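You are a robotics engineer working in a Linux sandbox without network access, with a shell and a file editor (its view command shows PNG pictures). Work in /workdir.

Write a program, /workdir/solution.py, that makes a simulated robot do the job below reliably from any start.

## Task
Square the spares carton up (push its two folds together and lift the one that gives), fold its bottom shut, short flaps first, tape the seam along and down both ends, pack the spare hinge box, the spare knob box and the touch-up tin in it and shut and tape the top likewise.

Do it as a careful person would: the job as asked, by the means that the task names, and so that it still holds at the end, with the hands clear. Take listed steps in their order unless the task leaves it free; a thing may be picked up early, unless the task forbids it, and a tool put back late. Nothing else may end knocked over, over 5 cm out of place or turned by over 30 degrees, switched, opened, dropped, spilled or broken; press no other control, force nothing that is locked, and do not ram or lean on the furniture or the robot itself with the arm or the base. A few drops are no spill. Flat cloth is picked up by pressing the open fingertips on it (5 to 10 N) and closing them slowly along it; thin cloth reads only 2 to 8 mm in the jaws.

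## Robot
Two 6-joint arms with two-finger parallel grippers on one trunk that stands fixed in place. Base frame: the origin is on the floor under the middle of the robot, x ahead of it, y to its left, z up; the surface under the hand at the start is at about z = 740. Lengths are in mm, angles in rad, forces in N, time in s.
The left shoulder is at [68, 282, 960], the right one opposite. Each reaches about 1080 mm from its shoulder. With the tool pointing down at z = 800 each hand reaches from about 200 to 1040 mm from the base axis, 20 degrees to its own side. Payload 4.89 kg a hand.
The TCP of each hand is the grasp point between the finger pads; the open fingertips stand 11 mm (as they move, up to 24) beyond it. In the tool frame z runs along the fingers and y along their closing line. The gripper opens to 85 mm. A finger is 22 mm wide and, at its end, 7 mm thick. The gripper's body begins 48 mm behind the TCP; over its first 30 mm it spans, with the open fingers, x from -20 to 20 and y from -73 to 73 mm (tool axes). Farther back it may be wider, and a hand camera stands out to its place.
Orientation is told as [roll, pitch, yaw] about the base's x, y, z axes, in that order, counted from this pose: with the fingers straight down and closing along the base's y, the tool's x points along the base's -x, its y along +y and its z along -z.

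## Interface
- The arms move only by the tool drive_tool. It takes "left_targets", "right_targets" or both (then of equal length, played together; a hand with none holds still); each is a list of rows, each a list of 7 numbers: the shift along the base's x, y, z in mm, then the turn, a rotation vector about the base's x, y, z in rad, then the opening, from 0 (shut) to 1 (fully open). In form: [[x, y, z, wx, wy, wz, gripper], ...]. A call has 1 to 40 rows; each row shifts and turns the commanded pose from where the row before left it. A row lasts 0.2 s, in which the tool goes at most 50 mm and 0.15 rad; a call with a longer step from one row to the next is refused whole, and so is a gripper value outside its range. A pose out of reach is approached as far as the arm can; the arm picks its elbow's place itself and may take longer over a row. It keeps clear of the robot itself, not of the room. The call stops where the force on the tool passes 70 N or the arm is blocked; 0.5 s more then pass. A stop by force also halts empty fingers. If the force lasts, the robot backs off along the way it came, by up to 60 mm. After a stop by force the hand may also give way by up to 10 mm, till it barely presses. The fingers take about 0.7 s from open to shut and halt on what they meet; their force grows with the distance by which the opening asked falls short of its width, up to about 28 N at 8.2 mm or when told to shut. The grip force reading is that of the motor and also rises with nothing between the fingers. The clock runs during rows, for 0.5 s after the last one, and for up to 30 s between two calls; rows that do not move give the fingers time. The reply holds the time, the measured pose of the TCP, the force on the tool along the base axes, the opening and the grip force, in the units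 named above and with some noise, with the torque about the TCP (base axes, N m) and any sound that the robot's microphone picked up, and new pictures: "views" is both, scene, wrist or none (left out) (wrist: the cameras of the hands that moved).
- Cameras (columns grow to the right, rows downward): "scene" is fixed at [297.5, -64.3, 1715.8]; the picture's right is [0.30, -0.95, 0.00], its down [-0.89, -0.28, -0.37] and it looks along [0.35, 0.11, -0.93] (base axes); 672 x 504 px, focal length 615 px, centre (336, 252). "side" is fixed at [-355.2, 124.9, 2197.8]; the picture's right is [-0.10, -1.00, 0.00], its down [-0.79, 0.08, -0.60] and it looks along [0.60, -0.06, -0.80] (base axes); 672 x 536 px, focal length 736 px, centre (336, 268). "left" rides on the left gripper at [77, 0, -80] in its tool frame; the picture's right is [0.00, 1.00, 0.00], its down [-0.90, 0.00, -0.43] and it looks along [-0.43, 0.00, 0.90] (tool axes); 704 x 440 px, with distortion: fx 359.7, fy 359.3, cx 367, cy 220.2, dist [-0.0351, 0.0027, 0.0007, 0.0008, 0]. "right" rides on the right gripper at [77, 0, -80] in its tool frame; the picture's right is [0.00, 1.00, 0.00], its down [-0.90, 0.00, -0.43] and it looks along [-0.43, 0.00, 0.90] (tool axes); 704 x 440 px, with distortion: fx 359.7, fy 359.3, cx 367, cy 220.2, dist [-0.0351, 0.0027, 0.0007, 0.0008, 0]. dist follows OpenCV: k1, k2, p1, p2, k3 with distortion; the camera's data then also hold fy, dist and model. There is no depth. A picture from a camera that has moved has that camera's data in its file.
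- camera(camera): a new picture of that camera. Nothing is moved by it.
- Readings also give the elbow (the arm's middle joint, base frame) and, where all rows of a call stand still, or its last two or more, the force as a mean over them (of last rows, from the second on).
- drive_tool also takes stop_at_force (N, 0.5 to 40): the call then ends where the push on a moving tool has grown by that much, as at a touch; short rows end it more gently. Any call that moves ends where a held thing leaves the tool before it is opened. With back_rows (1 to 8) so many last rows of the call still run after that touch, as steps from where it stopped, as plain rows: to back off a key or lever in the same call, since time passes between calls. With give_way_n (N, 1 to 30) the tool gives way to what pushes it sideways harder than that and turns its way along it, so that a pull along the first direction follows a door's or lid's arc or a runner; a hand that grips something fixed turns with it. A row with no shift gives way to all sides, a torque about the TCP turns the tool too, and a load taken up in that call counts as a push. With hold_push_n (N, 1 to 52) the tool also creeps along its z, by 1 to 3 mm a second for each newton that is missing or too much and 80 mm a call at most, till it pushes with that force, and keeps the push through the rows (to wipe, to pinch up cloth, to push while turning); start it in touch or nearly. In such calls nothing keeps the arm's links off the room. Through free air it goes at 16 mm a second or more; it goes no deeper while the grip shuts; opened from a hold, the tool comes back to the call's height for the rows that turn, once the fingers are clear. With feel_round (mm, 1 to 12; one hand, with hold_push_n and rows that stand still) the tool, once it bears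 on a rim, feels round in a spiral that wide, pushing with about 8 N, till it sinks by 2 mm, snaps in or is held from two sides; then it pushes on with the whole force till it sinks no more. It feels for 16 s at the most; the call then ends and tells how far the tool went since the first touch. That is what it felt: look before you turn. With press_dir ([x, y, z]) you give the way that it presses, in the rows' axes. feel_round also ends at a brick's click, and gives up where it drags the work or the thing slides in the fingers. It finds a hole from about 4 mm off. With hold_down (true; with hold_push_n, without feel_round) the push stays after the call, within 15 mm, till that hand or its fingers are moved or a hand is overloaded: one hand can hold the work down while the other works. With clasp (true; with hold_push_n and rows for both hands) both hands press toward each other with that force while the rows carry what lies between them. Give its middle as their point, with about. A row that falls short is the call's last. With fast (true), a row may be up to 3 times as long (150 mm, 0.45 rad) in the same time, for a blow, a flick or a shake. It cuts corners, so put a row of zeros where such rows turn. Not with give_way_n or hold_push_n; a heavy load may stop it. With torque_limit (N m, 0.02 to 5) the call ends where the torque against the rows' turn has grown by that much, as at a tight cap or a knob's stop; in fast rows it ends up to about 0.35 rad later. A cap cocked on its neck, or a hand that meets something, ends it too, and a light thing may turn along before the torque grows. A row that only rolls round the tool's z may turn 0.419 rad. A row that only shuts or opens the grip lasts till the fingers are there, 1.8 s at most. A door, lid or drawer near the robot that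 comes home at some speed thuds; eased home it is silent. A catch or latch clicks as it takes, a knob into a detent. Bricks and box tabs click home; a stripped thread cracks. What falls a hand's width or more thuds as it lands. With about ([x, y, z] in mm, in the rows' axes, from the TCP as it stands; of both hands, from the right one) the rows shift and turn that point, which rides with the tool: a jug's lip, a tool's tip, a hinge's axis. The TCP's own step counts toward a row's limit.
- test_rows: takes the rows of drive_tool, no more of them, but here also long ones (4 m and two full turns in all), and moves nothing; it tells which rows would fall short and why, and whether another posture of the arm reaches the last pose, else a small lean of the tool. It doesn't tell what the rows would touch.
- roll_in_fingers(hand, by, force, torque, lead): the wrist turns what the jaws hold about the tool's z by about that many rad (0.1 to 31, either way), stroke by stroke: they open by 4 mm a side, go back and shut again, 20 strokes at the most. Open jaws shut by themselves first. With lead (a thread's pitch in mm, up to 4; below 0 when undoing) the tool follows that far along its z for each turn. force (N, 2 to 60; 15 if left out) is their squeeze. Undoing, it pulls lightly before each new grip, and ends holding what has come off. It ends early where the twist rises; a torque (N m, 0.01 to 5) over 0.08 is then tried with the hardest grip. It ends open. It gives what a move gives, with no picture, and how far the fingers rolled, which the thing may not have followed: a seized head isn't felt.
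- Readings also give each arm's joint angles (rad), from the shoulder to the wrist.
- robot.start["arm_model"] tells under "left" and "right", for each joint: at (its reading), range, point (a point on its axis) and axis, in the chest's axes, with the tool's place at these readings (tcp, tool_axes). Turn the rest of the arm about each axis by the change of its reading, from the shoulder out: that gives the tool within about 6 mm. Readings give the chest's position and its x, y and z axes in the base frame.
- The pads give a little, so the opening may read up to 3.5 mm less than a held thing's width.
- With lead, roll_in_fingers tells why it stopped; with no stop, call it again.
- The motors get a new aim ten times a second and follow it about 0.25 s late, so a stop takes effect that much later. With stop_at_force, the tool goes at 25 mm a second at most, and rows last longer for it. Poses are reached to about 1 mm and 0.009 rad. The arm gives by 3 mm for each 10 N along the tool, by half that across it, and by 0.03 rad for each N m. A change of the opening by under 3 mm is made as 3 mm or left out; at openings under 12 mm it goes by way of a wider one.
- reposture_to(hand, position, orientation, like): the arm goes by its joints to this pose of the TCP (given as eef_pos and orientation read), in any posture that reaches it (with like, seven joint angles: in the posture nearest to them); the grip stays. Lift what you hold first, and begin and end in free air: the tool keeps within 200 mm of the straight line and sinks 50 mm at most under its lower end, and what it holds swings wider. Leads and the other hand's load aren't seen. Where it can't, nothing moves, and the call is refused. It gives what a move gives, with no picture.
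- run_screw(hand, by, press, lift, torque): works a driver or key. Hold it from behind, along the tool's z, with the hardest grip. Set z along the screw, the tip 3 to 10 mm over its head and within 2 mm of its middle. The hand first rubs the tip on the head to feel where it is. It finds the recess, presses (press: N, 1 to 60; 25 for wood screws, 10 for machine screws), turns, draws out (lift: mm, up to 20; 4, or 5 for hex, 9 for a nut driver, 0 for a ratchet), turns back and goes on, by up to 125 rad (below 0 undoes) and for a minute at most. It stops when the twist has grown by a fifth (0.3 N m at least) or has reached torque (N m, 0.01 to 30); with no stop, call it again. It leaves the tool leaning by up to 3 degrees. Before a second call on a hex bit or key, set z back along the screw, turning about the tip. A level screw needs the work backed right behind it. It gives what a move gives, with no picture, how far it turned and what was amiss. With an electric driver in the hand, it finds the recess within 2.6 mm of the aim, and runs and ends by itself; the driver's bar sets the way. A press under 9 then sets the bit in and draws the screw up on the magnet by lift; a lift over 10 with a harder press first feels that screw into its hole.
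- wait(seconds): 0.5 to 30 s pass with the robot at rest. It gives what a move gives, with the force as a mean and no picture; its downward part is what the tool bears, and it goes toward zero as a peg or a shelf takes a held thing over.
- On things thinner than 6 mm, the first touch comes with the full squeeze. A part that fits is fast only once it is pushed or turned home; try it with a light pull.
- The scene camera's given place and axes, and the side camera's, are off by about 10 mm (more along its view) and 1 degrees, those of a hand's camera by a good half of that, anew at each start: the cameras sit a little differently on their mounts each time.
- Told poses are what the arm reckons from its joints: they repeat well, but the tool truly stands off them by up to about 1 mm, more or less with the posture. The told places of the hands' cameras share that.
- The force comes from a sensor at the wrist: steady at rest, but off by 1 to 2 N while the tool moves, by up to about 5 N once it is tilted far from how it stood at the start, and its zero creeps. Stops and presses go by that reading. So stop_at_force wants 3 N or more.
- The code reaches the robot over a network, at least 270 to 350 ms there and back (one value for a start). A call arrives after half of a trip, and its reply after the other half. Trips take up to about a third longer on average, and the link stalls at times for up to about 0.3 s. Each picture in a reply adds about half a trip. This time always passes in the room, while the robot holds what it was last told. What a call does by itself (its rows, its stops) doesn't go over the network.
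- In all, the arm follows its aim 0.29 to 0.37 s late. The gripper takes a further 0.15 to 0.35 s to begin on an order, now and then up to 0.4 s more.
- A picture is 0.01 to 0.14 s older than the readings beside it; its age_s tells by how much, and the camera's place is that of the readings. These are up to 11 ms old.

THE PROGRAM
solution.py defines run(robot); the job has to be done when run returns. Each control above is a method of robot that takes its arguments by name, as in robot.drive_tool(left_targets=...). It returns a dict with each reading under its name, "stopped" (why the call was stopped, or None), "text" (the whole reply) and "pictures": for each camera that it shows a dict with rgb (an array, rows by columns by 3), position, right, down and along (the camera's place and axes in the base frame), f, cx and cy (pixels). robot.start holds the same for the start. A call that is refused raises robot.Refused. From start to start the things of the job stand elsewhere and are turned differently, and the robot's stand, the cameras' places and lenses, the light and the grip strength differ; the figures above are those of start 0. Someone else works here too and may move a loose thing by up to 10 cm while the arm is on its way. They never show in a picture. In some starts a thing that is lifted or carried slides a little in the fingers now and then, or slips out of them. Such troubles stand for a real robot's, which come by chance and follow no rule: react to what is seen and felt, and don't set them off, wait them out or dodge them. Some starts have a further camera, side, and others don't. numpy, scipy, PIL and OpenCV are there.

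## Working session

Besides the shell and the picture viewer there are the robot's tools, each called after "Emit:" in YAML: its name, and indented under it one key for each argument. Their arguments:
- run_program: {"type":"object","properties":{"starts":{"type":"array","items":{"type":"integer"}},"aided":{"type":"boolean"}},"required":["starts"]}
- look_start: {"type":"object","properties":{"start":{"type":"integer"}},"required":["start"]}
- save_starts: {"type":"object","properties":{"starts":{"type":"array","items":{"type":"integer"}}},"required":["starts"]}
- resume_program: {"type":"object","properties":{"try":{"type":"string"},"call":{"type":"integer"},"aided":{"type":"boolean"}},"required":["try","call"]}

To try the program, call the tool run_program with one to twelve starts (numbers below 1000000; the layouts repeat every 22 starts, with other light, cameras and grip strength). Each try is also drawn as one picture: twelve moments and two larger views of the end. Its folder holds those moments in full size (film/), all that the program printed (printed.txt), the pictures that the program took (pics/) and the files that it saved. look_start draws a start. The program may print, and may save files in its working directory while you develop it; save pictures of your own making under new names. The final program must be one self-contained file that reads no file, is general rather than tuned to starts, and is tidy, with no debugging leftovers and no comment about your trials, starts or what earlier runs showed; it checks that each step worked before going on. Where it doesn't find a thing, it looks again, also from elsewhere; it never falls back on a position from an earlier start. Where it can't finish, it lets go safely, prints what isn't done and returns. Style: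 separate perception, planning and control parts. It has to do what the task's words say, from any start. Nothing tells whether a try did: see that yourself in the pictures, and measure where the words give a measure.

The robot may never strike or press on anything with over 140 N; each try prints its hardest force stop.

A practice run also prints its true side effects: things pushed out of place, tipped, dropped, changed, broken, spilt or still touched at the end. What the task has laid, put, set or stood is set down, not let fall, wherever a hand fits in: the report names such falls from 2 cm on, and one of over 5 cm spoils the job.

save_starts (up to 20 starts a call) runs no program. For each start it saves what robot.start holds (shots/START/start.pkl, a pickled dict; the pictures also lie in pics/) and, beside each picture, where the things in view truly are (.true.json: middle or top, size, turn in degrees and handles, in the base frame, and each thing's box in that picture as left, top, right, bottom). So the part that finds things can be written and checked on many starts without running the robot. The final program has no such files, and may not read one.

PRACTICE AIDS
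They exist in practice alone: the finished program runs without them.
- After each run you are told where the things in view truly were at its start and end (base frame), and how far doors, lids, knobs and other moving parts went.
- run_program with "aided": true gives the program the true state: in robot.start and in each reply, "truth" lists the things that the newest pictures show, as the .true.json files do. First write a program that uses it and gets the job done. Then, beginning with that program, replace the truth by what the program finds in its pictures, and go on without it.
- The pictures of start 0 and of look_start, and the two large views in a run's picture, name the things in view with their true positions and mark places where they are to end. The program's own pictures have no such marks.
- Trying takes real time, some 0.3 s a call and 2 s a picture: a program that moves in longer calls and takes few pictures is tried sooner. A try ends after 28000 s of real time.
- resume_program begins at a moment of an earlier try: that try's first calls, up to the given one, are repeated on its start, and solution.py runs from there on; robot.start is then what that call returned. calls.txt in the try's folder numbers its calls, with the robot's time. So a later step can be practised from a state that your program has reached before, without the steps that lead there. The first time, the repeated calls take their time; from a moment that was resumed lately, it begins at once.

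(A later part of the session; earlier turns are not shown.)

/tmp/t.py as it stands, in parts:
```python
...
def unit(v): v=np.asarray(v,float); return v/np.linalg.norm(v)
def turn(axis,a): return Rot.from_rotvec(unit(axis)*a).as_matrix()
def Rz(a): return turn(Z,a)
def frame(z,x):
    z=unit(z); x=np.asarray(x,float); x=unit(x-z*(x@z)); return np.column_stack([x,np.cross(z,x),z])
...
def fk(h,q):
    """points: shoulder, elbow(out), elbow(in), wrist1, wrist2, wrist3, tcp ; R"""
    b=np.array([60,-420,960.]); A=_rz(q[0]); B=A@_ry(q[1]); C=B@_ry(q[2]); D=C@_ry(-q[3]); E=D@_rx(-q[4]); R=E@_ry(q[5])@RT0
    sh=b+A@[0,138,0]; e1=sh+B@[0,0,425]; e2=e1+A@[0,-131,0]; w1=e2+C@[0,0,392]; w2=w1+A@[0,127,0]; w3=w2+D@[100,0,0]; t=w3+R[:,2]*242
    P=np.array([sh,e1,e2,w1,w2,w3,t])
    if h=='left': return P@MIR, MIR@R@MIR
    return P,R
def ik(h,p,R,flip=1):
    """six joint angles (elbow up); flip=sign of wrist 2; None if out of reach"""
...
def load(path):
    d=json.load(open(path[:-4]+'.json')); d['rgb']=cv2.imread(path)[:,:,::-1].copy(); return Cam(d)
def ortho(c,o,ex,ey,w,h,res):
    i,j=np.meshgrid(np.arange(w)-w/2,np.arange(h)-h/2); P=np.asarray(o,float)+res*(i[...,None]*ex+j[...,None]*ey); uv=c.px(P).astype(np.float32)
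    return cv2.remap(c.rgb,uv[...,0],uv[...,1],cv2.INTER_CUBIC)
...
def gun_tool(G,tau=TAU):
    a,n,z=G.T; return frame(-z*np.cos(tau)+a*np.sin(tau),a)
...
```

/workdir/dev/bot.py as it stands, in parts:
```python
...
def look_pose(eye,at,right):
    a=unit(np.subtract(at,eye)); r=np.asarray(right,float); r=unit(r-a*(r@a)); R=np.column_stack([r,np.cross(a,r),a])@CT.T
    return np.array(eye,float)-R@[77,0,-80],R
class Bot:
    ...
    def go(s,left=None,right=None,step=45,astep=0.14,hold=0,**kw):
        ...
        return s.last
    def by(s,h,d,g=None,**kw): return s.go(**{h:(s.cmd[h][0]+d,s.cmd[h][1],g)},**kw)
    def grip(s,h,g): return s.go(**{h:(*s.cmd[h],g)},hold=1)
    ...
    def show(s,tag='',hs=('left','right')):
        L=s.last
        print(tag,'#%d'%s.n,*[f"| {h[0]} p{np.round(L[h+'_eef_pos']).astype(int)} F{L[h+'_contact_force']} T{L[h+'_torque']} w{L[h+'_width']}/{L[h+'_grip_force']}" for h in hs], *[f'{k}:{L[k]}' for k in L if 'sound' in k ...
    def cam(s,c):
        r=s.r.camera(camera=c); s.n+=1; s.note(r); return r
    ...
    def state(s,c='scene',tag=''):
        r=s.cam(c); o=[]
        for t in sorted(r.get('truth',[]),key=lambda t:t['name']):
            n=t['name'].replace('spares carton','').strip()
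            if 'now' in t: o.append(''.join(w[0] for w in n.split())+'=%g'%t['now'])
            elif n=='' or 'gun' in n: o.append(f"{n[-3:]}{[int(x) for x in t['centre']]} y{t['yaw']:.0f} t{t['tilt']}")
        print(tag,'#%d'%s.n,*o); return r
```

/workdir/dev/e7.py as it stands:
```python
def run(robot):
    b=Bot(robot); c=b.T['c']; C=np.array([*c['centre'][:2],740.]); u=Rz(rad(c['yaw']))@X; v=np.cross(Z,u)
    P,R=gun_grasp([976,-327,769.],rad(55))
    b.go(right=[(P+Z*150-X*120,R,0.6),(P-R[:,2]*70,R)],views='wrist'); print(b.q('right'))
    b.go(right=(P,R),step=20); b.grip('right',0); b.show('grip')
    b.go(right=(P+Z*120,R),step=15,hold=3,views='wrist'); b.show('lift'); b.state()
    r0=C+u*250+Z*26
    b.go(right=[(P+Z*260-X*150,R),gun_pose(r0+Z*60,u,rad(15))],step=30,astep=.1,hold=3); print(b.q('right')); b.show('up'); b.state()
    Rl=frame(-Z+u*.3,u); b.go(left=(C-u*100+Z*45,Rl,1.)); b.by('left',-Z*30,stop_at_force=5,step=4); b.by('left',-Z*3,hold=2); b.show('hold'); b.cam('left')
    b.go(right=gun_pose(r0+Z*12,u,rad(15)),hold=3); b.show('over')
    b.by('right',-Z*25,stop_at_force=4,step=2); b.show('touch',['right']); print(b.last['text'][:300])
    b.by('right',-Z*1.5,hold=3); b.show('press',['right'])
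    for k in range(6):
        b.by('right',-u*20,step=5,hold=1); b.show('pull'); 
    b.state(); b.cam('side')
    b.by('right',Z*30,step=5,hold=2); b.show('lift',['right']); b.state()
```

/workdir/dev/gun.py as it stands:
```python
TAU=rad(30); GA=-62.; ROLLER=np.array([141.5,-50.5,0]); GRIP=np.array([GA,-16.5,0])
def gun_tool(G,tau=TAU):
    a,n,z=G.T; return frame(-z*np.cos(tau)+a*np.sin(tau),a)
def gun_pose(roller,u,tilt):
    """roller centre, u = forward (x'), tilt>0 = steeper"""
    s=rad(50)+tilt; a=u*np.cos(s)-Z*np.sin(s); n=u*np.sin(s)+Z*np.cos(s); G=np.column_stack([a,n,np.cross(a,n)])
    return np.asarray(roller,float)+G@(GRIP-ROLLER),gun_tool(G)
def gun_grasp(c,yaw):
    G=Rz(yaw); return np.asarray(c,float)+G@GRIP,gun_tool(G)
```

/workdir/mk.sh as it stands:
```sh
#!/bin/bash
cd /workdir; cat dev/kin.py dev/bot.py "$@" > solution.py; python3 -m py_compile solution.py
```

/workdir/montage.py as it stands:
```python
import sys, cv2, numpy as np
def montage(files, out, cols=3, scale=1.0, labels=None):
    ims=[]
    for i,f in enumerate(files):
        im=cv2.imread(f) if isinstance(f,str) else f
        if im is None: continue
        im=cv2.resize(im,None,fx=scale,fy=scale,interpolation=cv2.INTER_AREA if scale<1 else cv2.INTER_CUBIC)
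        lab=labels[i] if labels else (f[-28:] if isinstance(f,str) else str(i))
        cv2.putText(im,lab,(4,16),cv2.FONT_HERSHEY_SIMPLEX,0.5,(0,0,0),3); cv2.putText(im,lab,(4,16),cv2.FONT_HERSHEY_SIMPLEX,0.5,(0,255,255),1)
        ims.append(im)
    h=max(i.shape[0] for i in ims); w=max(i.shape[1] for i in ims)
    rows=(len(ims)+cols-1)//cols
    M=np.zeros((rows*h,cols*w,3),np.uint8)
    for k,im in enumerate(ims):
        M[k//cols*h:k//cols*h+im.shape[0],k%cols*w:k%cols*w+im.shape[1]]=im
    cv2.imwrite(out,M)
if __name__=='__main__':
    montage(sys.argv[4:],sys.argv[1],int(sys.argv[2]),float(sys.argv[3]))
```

Emit:
run_program:
  starts: [0]
  aided: true

```text
start 0: the program ran to its end; ended at 49 s after 24 calls; force stops 0; side effects: spares carton left is still touched; spares carton left bottom is still touched; sp gun is still touched; picture: runs/011_start0/film.png
truly, at the start (base frame, mm): spares carton middle [661.0, -25.0, 742.0], turned -45.0 degrees; spare hinge box middle [373.0, 82.0, 760.0], turned -129.0 degrees; spares carton inside top [630.0, -56.0, 828.0], turned -45.0 degrees; spare knob box middle [511.0, 282.0, 760.0], turned -81.0 degrees; touch-up tin middle [511.0, 137.0, 761.0], turned 68.0 degrees; spares carton back bottom flap middle [715.0, -211.0, 752.0], turned to 0.0 degrees (shut 90.0, open 0.0); spares carton back wall middle [781.0, -145.0, 752.0], turned to 178.0 degrees (shut 90.0, open 0.0); spares carton front bottom flap middle [595.0, -91.0, 742.0], turned to 0.0 degrees (shut 90.0, open 0.0); spares carton left bottom flap middle [573.0, -64.0, 749.0], turned to 0.0 degrees (shut 90.0, open 0.0); spares carton back top flap middle [848.0, -79.0, 752.0], turned to 0.0 degrees (shut 90.0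, open 0.0); spares carton left wall middle [636.0, 0.0, 749.0], turned to 2.0 degrees (shut 90.0, open 0.0); red tape gun middle [976.0, -327.0, 769.0], turned 55.0 degrees; spares carton front top flap middle [727.0, 42.0, 742.0], turned to 0.0 degrees (shut 90.0, open 0.0); spares carton left top flap middle [700.0, 64.0, 749.0], turned to 0.0 degrees (shut 90.0, open 0.0)
truly, at the end (base frame, mm): spare hinge box middle [373.0, 82.0, 760.0], turned -129.0 degrees; spares carton inside top [630.0, -56.0, 828.0], turned -45.0 degrees; spare knob box middle [511.0, 282.0, 760.0], turned -81.0 degrees; touch-up tin middle [511.0, 137.0, 761.0], turned 68.0 degrees; spares carton left wall middle [637.0, 0.0, 749.0], turned to 2.0 degrees (shut 90.0, open 0.0); red tape gun middle [801.0, -221.0, 1032.0], turned 20.0 degrees; spares carton left bottom flap middle [573.0, -64.0, 749.0], turned to 0.0 degrees (shut 90.0, open 0.0); spares carton left top flap middle [700.0, 64.0, 749.0], turned to 0.0 degrees (shut 90.0, open 0.0); spares carton front bottom flap middle [595.0, -91.0, 742.0], turned to 0.0 degrees (shut 90.0, open 0.0); spares carton front top flap middle [728.0, 41.0, 742.0], turned to 0.0 degrees (shut 90.0, open 0.0); spares carton back wall middle [781.0, -145.0, 752.0], turned to 178.0 degrees (shut 90.0, open 0.0); spares carton back bottom flap middle [715.0, -211.0, 752.0], turned to 0.0 degrees (shut 90.0, open 0.0); spares carton back top flap middle [848.0, -79.0, 752.0], turned to 0.0 degrees (shut 90.0, open 0.0); spares carton right bottom flap middle [743.0, -233.0, 745.0], turned to -0.0 degrees (shut 90.0, open 0.0); spares carton right top flap middle [870.0, -106.0, 745.0], turned to -0.0 degrees (shut 90.0, open 0.0); carton leaflet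 middle [925.0, 119.0, 873.0], turned -45.0 degrees
truly, parts that move: spares carton back bottom flap turns from 90 (shut) to 0 (open) degrees: 0 at the start, 0 to 0 on the way, 0 at the end; spares carton back wall turns from 90 (shut) to 0 (open) degrees: 178 at the start, 178 to 178 on the way, 178 at the end; spares carton front bottom flap turns from 90 (shut) to 0 (open) degrees: 0 at the start, 0 to 0 on the way, 0 at the end; spares carton left bottom flap turns from 90 (shut) to 0 (open) degrees: 0 at the start, 0 to 0 on the way, 0 at the end; spares carton back top flap turns from 90 (shut) to 0 (open) degrees: 0 at the start, 0 to 0 on the way, 0 at the end; spares carton left wall turns from 90 (shut) to 0 (open) degrees: 2 at the start, 2 to 2 on the way, 2 at the end; spares carton front top flap turns from 90 (shut) to 0 (open) degrees: 0 at the start, 0 to 0 on the way, 0 at the end; spares carton left top flap turns from 90 (shut) to 0 (open) degrees: 0 at the start, 0 to 0 on the way, 0 at the end
] F[-1.6, 0.5, 8.0] T[0.1, 0.07, 0.04] w85.7/0.3 | r p[ 800 -302 1027] F[-0.7, -0.3, -2.3] T[-0.27, 0.33, -0.04] w22.1/27.8
off right [   1.65 -138.95   50.4 ]
over #12 | l p[590  45 761] F[-1.5, 0.3, 8.0] T[0.1, 0.07, 0.05] w85.7/0.3 | r p[ 800 -302 1027] F[-0.9, -0.3, -2.5] T[-0.26, 0.3, -0.05] w22.1/28.5
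WARN reach right [ 800.4 -301.7 1002.2] -0.0
touch #13 | r p[ 800 -302 1002] F[-0.7, -0.2, -2.0] T[-0.31, 0.36, -0.04] w22.1/27.8
time_s: 32.0
left_eef_pos: [589.9, 44.8, 760.8]
left_orientation: [0.0, 0.292, 2.354]
left_contact_force: [-1.4, -0.1, 7.9]
left_torque: [0.14, 0.07, 0.05]
left_width: 85.7
left_grip_force: 0.2
left_joint angles: [0.363, 0.654, 0.0, 1.92, 2.841, 1.452, 2.733]
left_elbow: [299.2, 322.0, 1296.8]
right
WARN reach right [ 800.4 -301.7 1000.7] -0.0
press #14 | r p[ 800 -301 1001] F[-0.4, 0.0, -2.4] T[-0.29, 0.38, -0.01] w22.1/27.8
WARN reach right [ 786.26 -287.56 1000.7 ] -0.02
pull #15 | l p[590  45 761] F[-1.2, 0.1, 7.9] T[0.13, 0.09, 0.03] w85.7/0.2 | r p[ 786 -289 1000] F[-0.2, -0.4, -2.7] T[-0.22, 0.36, 0.02] w22.1/27.4
WARN reach right [ 772.12 -273.42 1000.7 ] -0.05
off right [ 6.38 -9.98 -0.3 ]
pull #16 | l p[590  45 761] F[-1.5, 0.3, 8.1] T[0.1, 0.03, 0.05] w85.7/0.1 | r p[ 778 -283 1000] F[-0.1, -0.3, -2.7] T[-0.24, 0.37, 0.02] w22.1/28.3
WARN reach right [ 764.36 -269.26 1000.4 ] -0.03
pull #17 | l p[590  45 761] F[-1.3, 0.0, 7.8] T[0.11, 0.03, 0.04] w85.7/0.0 | r p[ 764 -270 1000] F[-0.7, -0.4, -2.6] T[-0.23, 0.31, -0.04] w22.1/27.6
WARN reach right [ 750.22 -255.12 1000.4 ] -0.05
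off right [ 10.58 -12.68   0.2 ]
pull #18 | l p[590  45 761] F[-1.0, 0.1, 7.7] T[0.11, 0.07, 0.04] w85.7/0.1 | r p[ 761 -268 1001] F[-0.5, -0.3, -2.9] T[-0.22, 0.3, -0.02] w22.1/27.6
WARN reach right [ 746.66 -253.66 1000.6 ] -0.03
pull #19 | l p[590  45 761] F[-1.1, 0.0, 7.7] T[0.09, 0.05, 0.03] w85.7/0.3 | r p[ 746 -256 1000] F[-0.9, -0.6, -2.7] T[-0.21, 0.29, -0.04] w22.1/27.2
WARN reach right [ 732.52 -239.52 1000.6 ] -0.05
off right [  9.78 -12.78  -0.6 ]
pull #20 | l p[590  45 761] F[-1.0, 0.3, 8.1] T[0.08, 0.07, 0.04] w85.7/0.3 | r p[ 742 -252 1000] F[-0.3, -0.2, -3.0] T[-0.22, 0.32, 0.0] w22.1/27.6
 #21 gun[801, -221, 1002] y20 t47 [661, -25, 742] y-45 t0 bbf=0 btf=0 bw=178 fbf=0 ftf=0 lbf=0 ltf=0 lw=2 rbf=-0 rw=2
WARN reach right [ 742.3 -252.3 1030. ] -0.0
lift #23 | r p[ 742 -253 1030] F[-0.8, -0.1, -3.0] T[-0.24, 0.28, -0.07] w22.1/28.1
 #24 gun[801, -221, 1032] y20 t47 bbf=0 btf=0 bw=178 fbf=0 ftf=0 lbf=0 ltf=0 lw=2 rbf=-0 rw=2
```

```bash
cd /workdir; head -14 runs/011_start0/printed.txt | cut -c1-260; grep -n "right_joint\|right_orient" runs/011_start0/printed.txt | head -3; head -12 runs/011_start0/calls.txt
```

```text
[-0.28  0.97  1.07  2.23  1.08  1.94]
grip #3 | l p[ 552  315 1077] F[-0.2, 0.7, 0.2] T[-0.1, -0.03, 0.0] w85.2/0.1 | r p[ 954 -387  768] F[0.3, -0.4, 1.3] T[-0.01, -0.01, -0.07] w22.1/27.8
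lift #4 | l p[ 553  315 1077] F[-0.3, 0.7, 0.3] T[-0.1, -0.05, 0.0] w85.2/0.0 | r p[ 953 -387  888] F[-0.6, -0.8, -3.6] T[-0.26, 0.08, -0.01] w22.1/27.7
 #5 gun[975, -324, 881] y55 t10 [661, -25, 742] y-45 t0 bbf=0 btf=0 bw=178 ltf=0 rbf=-0 rw=2
off right [   1.75 -139.05    2.1 ]
[-0.27  0.48  1.55  2.25  0.73  3.05]
up #6 | l p[ 553  315 1077] F[-0.4, 0.2, 0.5] T[-0.02, -0.07, -0.02] w85.2/0.2 | r p[ 800 -302 1027] F[-0.4, -0.6, -2.3] T[-0.23, 0.35, 0.01] w22.1/27.5
 #7 gun[860, -273, 1029] y17 t46 [661, -25, 742] y-45 t0 bbf=0 btf=0 bw=178 fbf=0 lbf=0 ltf=0 lw=2 rbf=-0 rw=2
STOP stopped in row 8 (left hand): the force on the tool changed by as much as was asked; the commanded pose now lies on the row's line, as far along as the tool got
hold #10 | l p[590  45 761] F[-1.6, 0.5, 8.0] T[0.1, 0.07, 0.04] w85.7/0.3 | r p[ 800 -302 1027] F[-0.7, -0.3, -2.3] T[-0.27, 0.33, -0.04] w22.1/27.8
off right [   1.65 -138.95   50.4 ]
over #12 | l p[590  45 761] F[-1.5, 0.3, 8.0] T[0.1, 0.07, 0.05] w85.7/0.3 | r p[ 800 -302 1027] F[-0.9, -0.3, -2.5] T[-0.26, 0.3, -0.05] w22.1/28.5
WARN reach right [ 800.4 -301.7 1002.2] -0.0
touch #13 | r p[ 800 -302 1002] F[-0.7, -0.2, -2.0] T[-0.31, 0.36, -0.04] w22.1/27.8
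1 5.1 s drive_tool
2 7.0 s drive_tool
3 9.0 s drive_tool
4 12.3 s drive_tool
5 12.7 s camera
6 17.7 s drive_tool
7 18.1 s camera
8 22.7 s drive_tool
9 25.2 s drive_tool
10 26.8 s drive_tool
11 27.1 s camera
12 28.5 s drive_tool
```

```bash
cd /workdir; cat lib.py dev/gun.py > /tmp/t.py; cat >> /tmp/t.py <<'E'
import glob
u=unit([1,-1,0]); v=unit([1,1,0]); a=np.array([np.cos(rad(55)),np.sin(rad(55)),0]); n=np.cross(Z,a)
GUN={}
for L in range(22):
    est=[]
    for s in (L,L+22):
        for f in glob.glob(f'shots/{s}/pics/*.png'):
            c=load(f); im=ortho(c,u*1000+v*450+Z*794,u,-v,260,200,2); hsv=cv2.cvtColor(im,cv2.COLOR_RGB2HSV)
            m=(((hsv[...,0]<7)|(hsv[...,0]>170))&(hsv[...,1]>90)&(hsv[...,2]>70)).astype(np.uint8); m=cv2.morphologyEx(m,cv2.MORPH_CLOSE,np.ones((3,3)))
            k,lab,st,ce=cv2.connectedComponentsWithStats(m)
            for i in range(1,k):
                if 950<st[i,4]<1400 and abs(st[i,2]-st[i,3])<4 and st[i,2]<43: est.append(u*(1000+2*(ce[i,0]-130))+v*(450-2*(ce[i,1]-100))-a*33-n*7.5)
    g=np.median(est,0); g[2]=769; GUN[L]=g.tolist(); out=[]
    for tau in (0,30,50):
        for roll in range(0,45,5):
            G=Rz(rad(55)); R=turn(a,-rad(roll))@gun_tool(G,rad(tau)); 
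            if R[:,2]@n>0: R=turn(a,rad(roll))@gun_tool(G,rad(tau))
            q=ik('right',g+G@[-58,-16.5,0],R)
            if q is not None and q[2]>.3: break
        out.append(roll)
    print(L,len(est),g.round(),'uv',round(g@u),round(g@v),'roll needed',out)
json.dump(GUN,open('gunpos.json','w'))
E
python3 /tmp/t.py
```

```text
0 3 [ 980. -318.  769.] uv 918 468 roll needed [0, 0, 0]
1 5 [ 934. -429.  769.] uv 963 357 roll needed [0, 0, 0]
2 2 [1011. -422.  769.] uv 1014 417 roll needed [5, 0, 0]
3 3 [1016. -503.  769.] uv 1074 362 roll needed [10, 0, 0]
4 4 [1016. -501.  769.] uv 1073 365 roll needed [10, 0, 0]
5 2 [1040. -464.  769.] uv 1064 407 roll needed [15, 0, 0]
6 3 [1052. -385.  769.] uv 1015 472 roll needed [20, 0, 0]
7 3 [1012. -361.  769.] uv 970 460 roll needed [5, 0, 0]
8 3 [1049. -395.  769.] uv 1021 463 roll needed [20, 0, 0]
9 4 [1043. -466.  769.] uv 1067 408 roll needed [15, 0, 0]
10 3 [1017. -424.  769.] uv 1018 419 roll needed [10, 0, 0]
numpy/_core/fromnumeric.py:3860: RuntimeWarning: Mean of empty slice.
  return _methods._mean(a, axis=axis, dtype=dtype,
numpy/_core/_methods.py:144: RuntimeWarning: invalid value encountered in scalar divide
  ret = ret.dtype.type(ret / rcount)
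Traceback (most recent call last):
  File "/tmp/t.py", line 83, in <module>
    g=np.median(est,0); g[2]=769; GUN[L]=g.tolist(); out=[]
                        ~^^^
TypeError: 'numpy.float64' object does not support item assignment
```

```bash
cd /workdir; sed -i 's/    g=np.median(est,0); g\[2\]=769/    if not est: continue\n    g=np.median(est,0); g[2]=769/' /tmp/t.py; python3 /tmp/t.py | tail -11
```

```text
10 3 [1017. -424.  769.] uv 1018 419 roll needed [10, 0, 0]
12 1 [1122. -388.  769.] uv 1068 520 roll needed [40, 30, 35]
13 3 [1031. -393.  769.] uv 1007 451 roll needed [15, 0, 0]
14 4 [1045. -390.  769.] uv 1014 463 roll needed [15, 0, 0]
15 4 [1079. -435.  769.] uv 1070 456 roll needed [30, 15, 5]
16 3 [1074. -509.  769.] uv 1119 399 roll needed [30, 15, 15]
17 2 [1079. -417.  769.] uv 1058 468 roll needed [30, 10, 5]
18 2 [1102. -428.  769.] uv 1082 476 roll needed [40, 20, 20]
19 2 [1105. -426.  769.] uv 1083 480 roll needed [40, 25, 20]
20 1 [1001. -436.  769.] uv 1015 399 roll needed [5, 0, 0]
21 1 [1045. -398.  769.] uv 1020 457 roll needed [15, 0, 0]
```

```bash
cd /workdir
python3 - <<'E'
s=open('/workdir/dev/bot.py').read()
s=s.replace("    def by(s,h,d",'''    def goj(s,left=None,right=None,n=10,**kw):
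        w={}
        for h,t in(('left',left),('right',right)):
            if t is None: continue
            q0=s.q(h); q1=ik(h,t[0],t[1],np.sign(q0[4])); w[h]=[]
            for k in range(1,n): P,R=fk(h,q0+(q1-q0)*k/n); w[h].append((P[-1],R,*t[2:]))
            w[h].append(t)
        return s.go(**w,**kw)
    def by(s,h,d''')
open('/workdir/dev/bot.py','w').write(s)
s=open('/workdir/dev/gun.py').read().replace('TAU=rad(30); GA=-62.','TAU=rad(48); GA=-56.'); open('/workdir/dev/gun.py','w').write(s)
s=open('/workdir/dev/e7.py').read().replace("b.go(right=[(P+Z*260-X*150,R),gun_pose(r0+Z*60,u,rad(15))],step=30,astep=.1,hold=3)","b.go(right=(P+Z*240-X*150,R),step=30); b.state(); b.goj(right=gun_pose(r0+Z*80,u,rad(15)),step=30,astep=.1,hold=3)").replace("Rl=frame(-Z+u*.3,u); b.go(left=(C-u*100+Z*45,Rl,1.))","Rl=frame(-Z+u*.6,u); b.go(left=(C-u*110+Z*45,Rl,1.))").replace("b.show('pull'); ","b.show('pull',['right']); b.cam('left') if k%2 else 0")
open('/workdir/dev/e7.py','w').write(s)
E
./mk.sh dev/gun.py dev/e7.py
```

```text
(no output)
```

Emit:
run_program:
  starts: [0]
  aided: true

```text
start 0: the program ran to its end; ended at 61 s after 30 calls; force stops 0; side effects: spares carton left is still touched; spares carton left bottom is still touched; sp gun is still touched; picture: runs/012_start0/film.png
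truly, at the start (base frame, mm): spares carton middle [661.0, -25.0, 742.0], turned -45.0 degrees; spare hinge box middle [373.0, 82.0, 760.0], turned -129.0 degrees; spares carton inside top [630.0, -56.0, 828.0], turned -45.0 degrees; spare knob box middle [511.0, 282.0, 760.0], turned -81.0 degrees; touch-up tin middle [511.0, 137.0, 761.0], turned 68.0 degrees; spares carton back bottom flap middle [715.0, -211.0, 752.0], turned to 0.0 degrees (shut 90.0, open 0.0); spares carton back wall middle [781.0, -145.0, 752.0], turned to 178.0 degrees (shut 90.0, open 0.0); spares carton front bottom flap middle [595.0, -91.0, 742.0], turned to 0.0 degrees (shut 90.0, open 0.0); spares carton left bottom flap middle [573.0, -64.0, 749.0], turned to 0.0 degrees (shut 90.0, open 0.0); spares carton back top flap middle [848.0, -79.0, 752.0], turned to 0.0 degrees (shut 90.0, open 0.0); spares carton left wall middle [636.0, 0.0, 749.0], turned to 2.0 degrees (shut 90.0, open 0.0); red tape gun middle [976.0, -327.0, 769.0], turned 55.0 degrees; spares carton front top flap middle [727.0, 42.0, 742.0], turned to 0.0 degrees (shut 90.0, open 0.0); spares carton left top flap middle [700.0, 64.0, 749.0], turned to 0.0 degrees (shut 90.0, open 0.0)
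truly, at the end (base frame, mm): spare hinge box middle [373.0, 82.0, 760.0], turned -129.0 degrees; spares carton inside top [630.0, -56.0, 828.0], turned -45.0 degrees; spare knob box middle [511.0, 282.0, 760.0], turned -81.0 degrees; touch-up tin middle [511.0, 137.0, 761.0], turned 68.0 degrees; spares carton left wall middle [636.0, 0.0, 749.0], turned to 2.0 degrees (shut 90.0, open 0.0); red tape gun middle [745.0, -107.0, 943.0], turned -45.0 degrees; spares carton left bottom flap middle [573.0, -63.0, 749.0], turned to 0.0 degrees (shut 90.0, open 0.0); spares carton left top flap middle [700.0, 64.0, 749.0], turned to 0.0 degrees (shut 90.0, open 0.0); spares carton front bottom flap middle [595.0, -91.0, 742.0], turned to 0.0 degrees (shut 90.0, open 0.0); spares carton front top flap middle [727.0, 42.0, 742.0], turned to 0.0 degrees (shut 90.0, open 0.0); spares carton back wall middle [781.0, -145.0, 752.0], turned to 178.0 degrees (shut 90.0, open 0.0); spares carton back top flap middle [848.0, -78.0, 752.0], turned to 0.0 degrees (shut 90.0, open 0.0); spares carton back bottom flap middle [715.0, -211.0, 752.0], turned to 0.0 degrees (shut 90.0, open 0.0); carton leaflet middle [925.0, 119.0, 873.0], turned -45.0 degrees
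truly, parts that move: spares carton back bottom flap turns from 90 (shut) to 0 (open) degrees: 0 at the start, 0 to 0 on the way, 0 at the end; spares carton back wall turns from 90 (shut) to 0 (open) degrees: 178 at the start, 178 to 178 on the way, 178 at the end; spares carton front bottom flap turns from 90 (shut) to 0 (open) degrees: 0 at the start, 0 to 0 on the way, 0 at the end; spares carton left bottom flap turns from 90 (shut) to 0 (open) degrees: 0 at the start, 0 to 0 on the way, 0 at the end; spares carton back top flap turns from 90 (shut) to 0 (open) degrees: 0 at the start, 0 to 0 on the way, 0 at the end; spares carton left wall turns from 90 (shut) to 0 (open) degrees: 2 at the start, 2 to 2 on the way, 2 at the end; spares carton front top flap turns from 90 (shut) to 0 (open) degrees: 0 at the start, 0 to 0 on the way, 0 at the end; spares carton left top flap turns from 90 (shut) to 0 (open) degrees: 0 at the start, 0 to 0 on the way, 0 at the end
553  315 1077] F[0.0, -0.1, 0.1] T[0.01, -0.02, 0.01] w85.2/0.0 | r p[ 958 -382  889] F[-0.9, -0.7, -2.8] T[-0.34, 0.1, -0.04] w23.3/27.2
 #5 gun[976, -326, 889] y55 t0 [661, -25, 742] y-45 t0 bbf=0 btf=0 bw=178 ltf=0 rbf=-0 rw=2
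 #7 gun[826, -327, 1009] y55 t0 [661, -25, 742] y-45 t0 bbf=0 btf=0 bw=178 fbf=0 ltf=0 rbf=-0 rw=2
[ 0.1   0.47  1.67  2.95  1.39 -0.77]
up #9 | l p[ 553  315 1077] F[0.1, 0.0, 0.1] T[-0.02, 0.0, 0.0] w85.2/0.1 | r p[ 802 -165 1039] F[-0.6, -1.0, -2.9] T[0.22, 0.23, 0.07] w23.3/26.9
 #10 gun[829, -191, 997] y-45 t90 [661, -25, 742] y-45 t0 bbf=0 btf=0 bw=178 fbf=0 ftf=0 ltf=0 lw=2 rbf=-0 rw=2
STOP stopped in row 8 (left hand): the force on the tool changed by as much as was asked; the commanded pose now lies on the row's line, as far along as the tool got
hold #13 | l p[583  52 762] F[-0.4, -0.4, 7.5] T[0.06, 0.18, 0.02] w85.2/0.1 | r p[ 802 -165 1039] F[-0.5, -0.9, -2.6] T[0.21, 0.27, 0.07] w23.3/27.9
over #15 | l p[583  52 762] F[-0.3, -0.4, 7.8] T[0.06, 0.18, 0.03] w85.2/0.2 | r p[ 801 -165  972] F[-0.7, -1.0, -2.2] T[0.19, 0.3, 0.08] w23.3/27.5
STOP stopped in row 11 (right hand): the force on the tool changed by as much as was asked; the commanded pose now lies on the row's line, as far along as the tool got
touch #16 | r p[ 801 -165  958] F[-0.8, -0.5, -0.3] T[0.06, 0.14, 0.0] w23.3/27.2
time_s: 41.1
left_eef_pos: [583.2, 52.2, 762.2]
left_orientation: [-0.002, 0.541, 2.358]
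left_contact_force: [0.7, -0.7, 2.5]
left_torque: [0.08, 0.14, 0.03]
left_width: 85.2
left_grip_force: 0.2
left_joint angles: [0.311, 0.688, 0.0, 2.084, 3.264, 1.335, 2.728]
left_elbow: [314.9, 331.1, 1287.9]
ri
press #17 | r p[ 801 -164  957] F[-1.1, 0.2, 3.1] T[0.03, 0.11, 0.01] w23.3/27.2
pull #18 | r p[ 788 -151  957] F[-0.3, -1.3, 3.6] T[-0.08, -0.1, 0.03] w23.3/27.2
pull #19 | r p[ 773 -138  957] F[0.1, -1.6, 5.1] T[-0.13, -0.13, 0.06] w23.3/27.1
pull #21 | r p[ 760 -124  957] F[0.1, -1.3, 4.3] T[-0.12, -0.19, 0.04] w23.3/27.4
pull #22 | r p[ 746 -110  957] F[0.1, -1.4, 4.7] T[-0.15, -0.15, 0.05] w23.3/27.7
pull #24 | r p[732 -96 957] F[0.0, -1.3, 4.6] T[-0.13, -0.21, 0.03] w23.3/26.9
pull #25 | r p[718 -82 958] F[0.2, -1.6, 4.2] T[-0.11, -0.15, 0.06] w23.3/27.6
 #27 gun[745, -108, 915] y-45 t90 [661, -25, 742] y-45 t0 bbf=0 btf=0 bw=178 fbf=0 ftf=0 lbf=0 ltf=0 lw=2 rbf=-0 rw=2
lift #29 | r p[718 -81 986] F[-0.8, -0.8, -2.9] T[0.19, 0.23, 0.02] w23.3/27.4
 #30 gun[745, -107, 943] y-45 t90 bbf=0 btf=0 bw=178 fbf=0 ftf=0 lbf=0 ltf=0 lw=2 rbf=-0 rw=2
```

```bash
cd /workdir; cd runs/012_start0/pics; ls *.png | tr '\n' ' '; cd /workdir; python3 montage.py v/a.png 2 1.0 $(ls runs/012_start0/pics/*left.png | tail -2) $(ls runs/012_start0/pics/*side.png | tail -1) $(ls runs/012_start0/pics/*scene.png | tail -1)
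```

```text
000_left.png 000_right.png 000_scene.png 000_side.png 001_right.png 005_right.png 007_scene.png 009_scene.png 013_scene.png 018_left.png 026_left.png 029_left.png 033_left.png 034_scene.png 035_side.png 037_scene.png 
```

View /workdir/v/a.png

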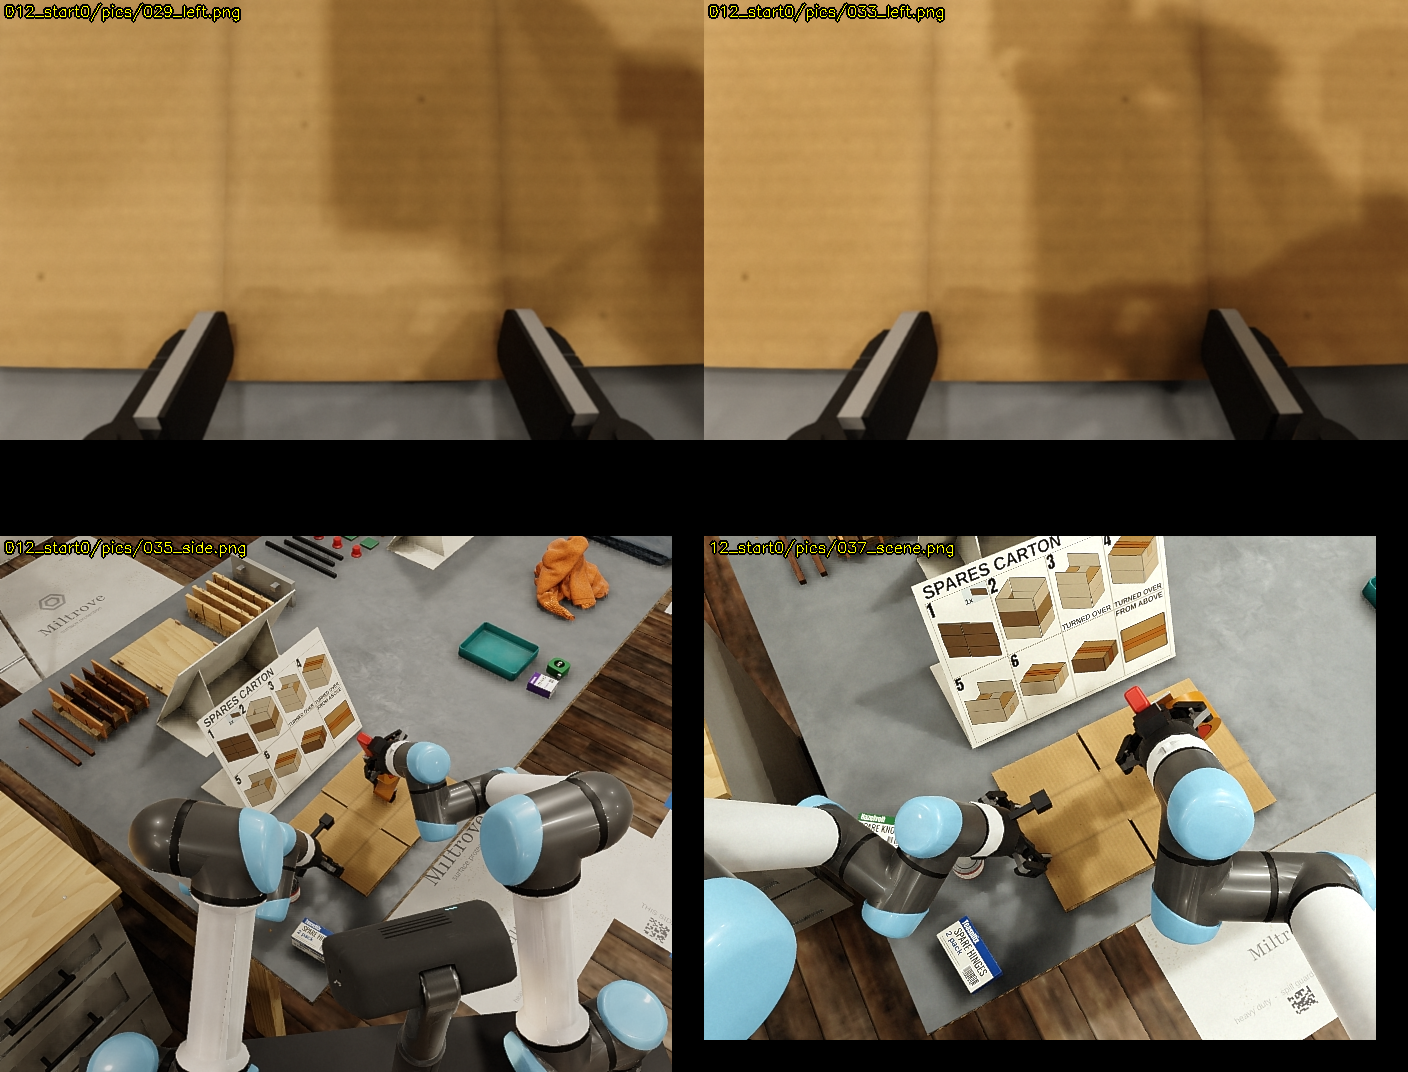

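```bash
cd /workdir; cat > dev/e8.py <<'E'
def run(robot):
    b=Bot(robot); b.g['right']=0; C=np.array([661,-25,740.]); u=unit([1,-1,0]); v=np.cross(Z,u)
    r0=C+u*150+Z*26
    b.go(left=look_pose(r0-u*230+Z*120+v*10,r0-u*20,v)); print(b.q('left'))
    for t in (45,65,80):
        b.go(right=[gun_pose(r0+Z*25,u,rad(t-15)),gun_pose(r0+Z*10,u,rad(t))],hold=3); b.show('over %d'%t,['right']); print(b.q('right'))
        b.by('right',-Z*25,stop_at_force=4,step=2); b.by('right',-Z*1.5,hold=3); b.show('press',['right'])
        b.cam('left')
        for k in range(2):
            b.by('right',-u*20,step=5,hold=1); b.show('pull',['right'])
        b.by('right',Z*15,step=5,hold=2); b.show('lift',['right']);  b.cam('left')
    b.state()
E
./mk.sh dev/gun.py dev/e8.py
```

```text
(no output)
```

Emit:
resume_program:
  try: "012_start0"
  call: 10
  aided: true

```text
start 0: the program ran to its end; ended at 72 s after 26 calls; force stops 0; side effects: sp gun is still touched; picture: runs/013_start0/film.png
truly, at the start (base frame, mm): spares carton middle [661.0, -25.0, 742.0], turned -45.0 degrees; spare hinge box middle [373.0, 82.0, 760.0], turned -129.0 degrees; spares carton inside top [630.0, -56.0, 828.0], turned -45.0 degrees; spare knob box middle [511.0, 282.0, 760.0], turned -81.0 degrees; touch-up tin middle [511.0, 137.0, 761.0], turned 68.0 degrees; spares carton back bottom flap middle [715.0, -211.0, 752.0], turned to 0.0 degrees (shut 90.0, open 0.0); spares carton back wall middle [781.0, -145.0, 752.0], turned to 178.0 degrees (shut 90.0, open 0.0); spares carton front bottom flap middle [595.0, -91.0, 742.0], turned to 0.0 degrees (shut 90.0, open 0.0); spares carton left bottom flap middle [573.0, -64.0, 749.0], turned to 0.0 degrees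 (shut 90.0, open 0.0); spares carton back top flap middle [848.0, -79.0, 752.0], turned to 0.0 degrees (shut 90.0, open 0.0); spares carton left wall middle [636.0, 0.0, 749.0], turned to 2.0 degrees (shut 90.0, open 0.0); red tape gun middle [976.0, -327.0, 769.0], turned 55.0 degrees; spares carton front top flap middle [727.0, 42.0, 742.0], turned to 0.0 degrees (shut 90.0, open 0.0); spares carton left top flap middle [700.0, 64.0, 749.0], turned to 0.0 degrees (shut 90.0, open 0.0)
truly, at the end (base frame, mm): spares carton middle [661.0, -25.0, 742.0], turned -45.0 degrees; spare hinge box middle [373.0, 82.0, 760.0], turned -129.0 degrees; spares carton inside top [630.0, -56.0, 828.0], turned -45.0 degrees; spare knob box middle [511.0, 282.0, 760.0], turned -81.0 degrees; touch-up tin middle [511.0, 137.0, 761.0], turned 68.0 degrees; red tape gun middle [832.0, -195.0, 853.0], turned 135.0 degrees; spares carton left wall middle [636.0, 0.0, 749.0], turned to 2.0 degrees (shut 90.0, open 0.0); spares carton front top flap middle [727.0, 42.0, 742.0], turned to -0.0 degrees (shut 90.0, open 0.0); spares carton left top flap middle [700.0, 64.0, 749.0], turned to 0.0 degrees (shut 90.0, open 0.0); spares carton front bottom flap middle [595.0, -91.0, 742.0], turned to 0.0 degrees (shut 90.0, open 0.0); spares carton left bottom flap middle [573.0, -63.0, 749.0], turned to 0.0 degrees (shut 90.0, open 0.0); spares carton back wall middle [781.0, -145.0, 752.0], turned to 178.0 degrees (shut 90.0, open 0.0); spares carton back top flap middle [848.0, -78.0, 752.0], turned to 0.0 degrees (shut 90.0, open 0.0); spares carton back bottom flap middle [715.0, -211.0, 752.0], turned to 0.0 degrees (shut 90.0, open 0.0); carton leaflet middle [925.0, 119.0, 873.0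], turned -45.0 degrees
truly, parts that move: spares carton back bottom flap turns from 90 (shut) to 0 (open) degrees: 0 at the start, 0 to 0 on the way, 0 at the end; spares carton back wall turns from 90 (shut) to 0 (open) degrees: 178 at the start, 178 to 178 on the way, 178 at the end; spares carton front bottom flap turns from 90 (shut) to 0 (open) degrees: 0 at the start, 0 to 0 on the way, 0 at the end; spares carton left bottom flap turns from 90 (shut) to 0 (open) degrees: 0 at the start, 0 to 0 on the way, 0 at the end; spares carton back top flap turns from 90 (shut) to 0 (open) degrees: 0 at the start, 0 to 0 on the way, 0 at the end; spares carton left wall turns from 90 (shut) to 0 (open) degrees: 2 at the start, 2 to 2 on the way, 2 at the end; spares carton front top flap turns from 90 (shut) to 0 (open) degrees: 0 at the start, 0 to 0 on the way, -0 at the end; spares carton left top flap turns from 90 (shut) to 0 (open) degrees: 0 at the start, 0 to 0 on the way, 0 at the end
[ 0.38  0.68  1.68  2.91  1.32 -0.36]
over 45 #2 | r p[ 803 -167  970] F[-1.1, -0.2, -2.8] T[-0.02, 0.01, -0.06] w23.3/27.3
[-0.01  0.56  1.61  2.7   1.03 -0.62]
STOP stopped in row 10 (right hand): the force on the tool changed by as much as was asked; the commanded pose now lies on the row's line, as far along as the tool got
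press #4 | r p[ 802 -167  957] F[-0.5, -0.7, 0.4] T[0.07, 0.1, 0.0] w23.3/27.0
pull #6 | r p[ 788 -153  958] F[-0.1, -1.8, 4.2] T[0.14, 0.19, 0.03] w23.3/27.5
pull #7 | r p[ 774 -139  958] F[0.0, -1.3, 4.3] T[0.23, 0.17, 0.01] w23.3/26.9
lift #8 | r p[ 774 -139  971] F[-0.5, -0.7, -3.0] T[0.06, 0.04, -0.01] w23.3/26.7
over 65 #10 | r p[ 848 -212  940] F[-0.9, 0.2, -2.4] T[-0.21, -0.09, -0.07] w23.3/26.7
[-0.13  0.72  1.38  2.34  0.76 -0.64]
STOP stopped in row 10 (right hand): the force on the tool changed by as much as was asked; the commanded pose now lies on the row's line, as far along as the tool got
press #12 | r p[ 847 -212  926] F[0.1, 0.0, 1.8] T[0.09, 0.15, -0.06] w23.3/27.5
pull #14 | r p[ 833 -198  927] F[0.1, -0.4, 3.0] T[0.38, 0.33, -0.08] w23.3/26.8
pull #15 | r p[ 820 -185  927] F[0.4, -0.8, 3.9] T[0.37, 0.34, -0.02] w23.3/27.5
lift #16 | r p[ 820 -184  940] F[-0.8, -0.4, -2.9] T[-0.1, -0.1, -0.05] w23.3/27.2
over 80 #18 | r p[ 875 -240  905] F[-0.8, 0.5, -2.3] T[-0.32, -0.16, -0.06] w23.3/27.1
[-0.19  0.87  1.19  2.03  0.61 -0.73]
STOP stopped in row 10 (right hand): the force on the tool changed by as much as was asked; the commanded pose now lies on the row's line, as far along as the tool got
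press #20 | r p[ 876 -240  892] F[0.2, -0.2, 1.9] T[0.13, 0.34, -0.01] w23.3/27.7
pull #22 | r p[ 861 -226  892] F[0.5, -0.6, 2.1] T[0.2, 0.35, 0.02] w22.8/27.7
pull #23 | r p[ 847 -212  892] F[-0.3, -0.1, 3.0] T[0.15, 0.4, 0.01] w22.8/27.0
lift #24 | r p[ 847 -212  906] F[-0.6, 0.1, -2.9] T[-0.24, -0.16, -0.05] w23.3/27.7
 #26 gun[832, -195, 853] y135 t90 [661, -25, 742] y-45 t0 bbf=0 btf=0 bw=178 fbf=0 ftf=-0 lbf=0 ltf=0 lw=2
```

```bash
cd /workdir; python3 - <<'E'
import cv2,glob
from montage import montage
fs=sorted(glob.glob('runs/013_start0/pics/*left.png'))[-6:]
montage([cv2.imread(f)[100:340,200:540] for f in fs],'v/a.png',3,1.6)
E
```

```text
(no output)
```

View /workdir/v/a.png

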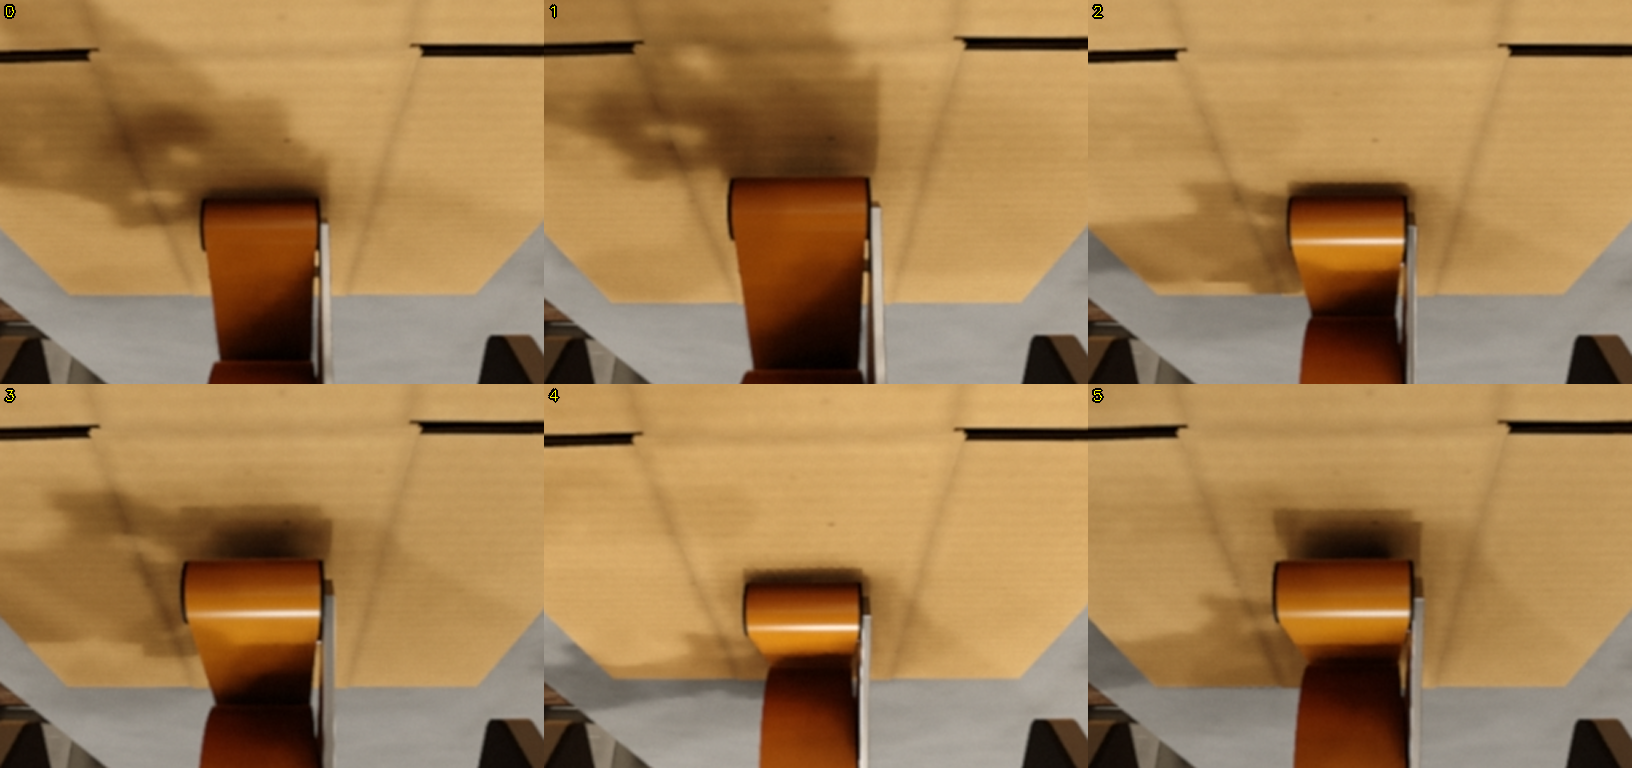

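```bash
cd /workdir; cat > dev/e8.py <<'E'
def run(robot):
    b=Bot(robot); b.g['right']=0; C=np.array([661,-25,740.]); u=unit([1,-1,0]); v=np.cross(Z,u)
    r0=C+u*150+Z*26
    b.go(left=look_pose(r0-u*330+Z*120+v*10,r0-u*60,v))
    for t,r,dz in ((30,r0,6),(89,r0,3),(30,r0-u*150,5),(80,r0-u*150,3)):
        b.go(right=[gun_pose(r+Z*25,u,rad(55)),gun_pose(r+Z*10,u,rad(t))],hold=3)
        b.by('right',-Z*25,stop_at_force=4,step=2); b.by('right',-Z*dz,hold=8); b.show('press %d'%t,['right'])
        for k in range(2):
            b.by('right',-u*20,step=4,hold=1); b.show('pull',['right'])
        b.by('right',Z*20,step=5,hold=2); b.show('lift',['right']);  b.cam('left')
    b.state()
E
./mk.sh dev/gun.py dev/e8.py
```

```text
(no output)
```

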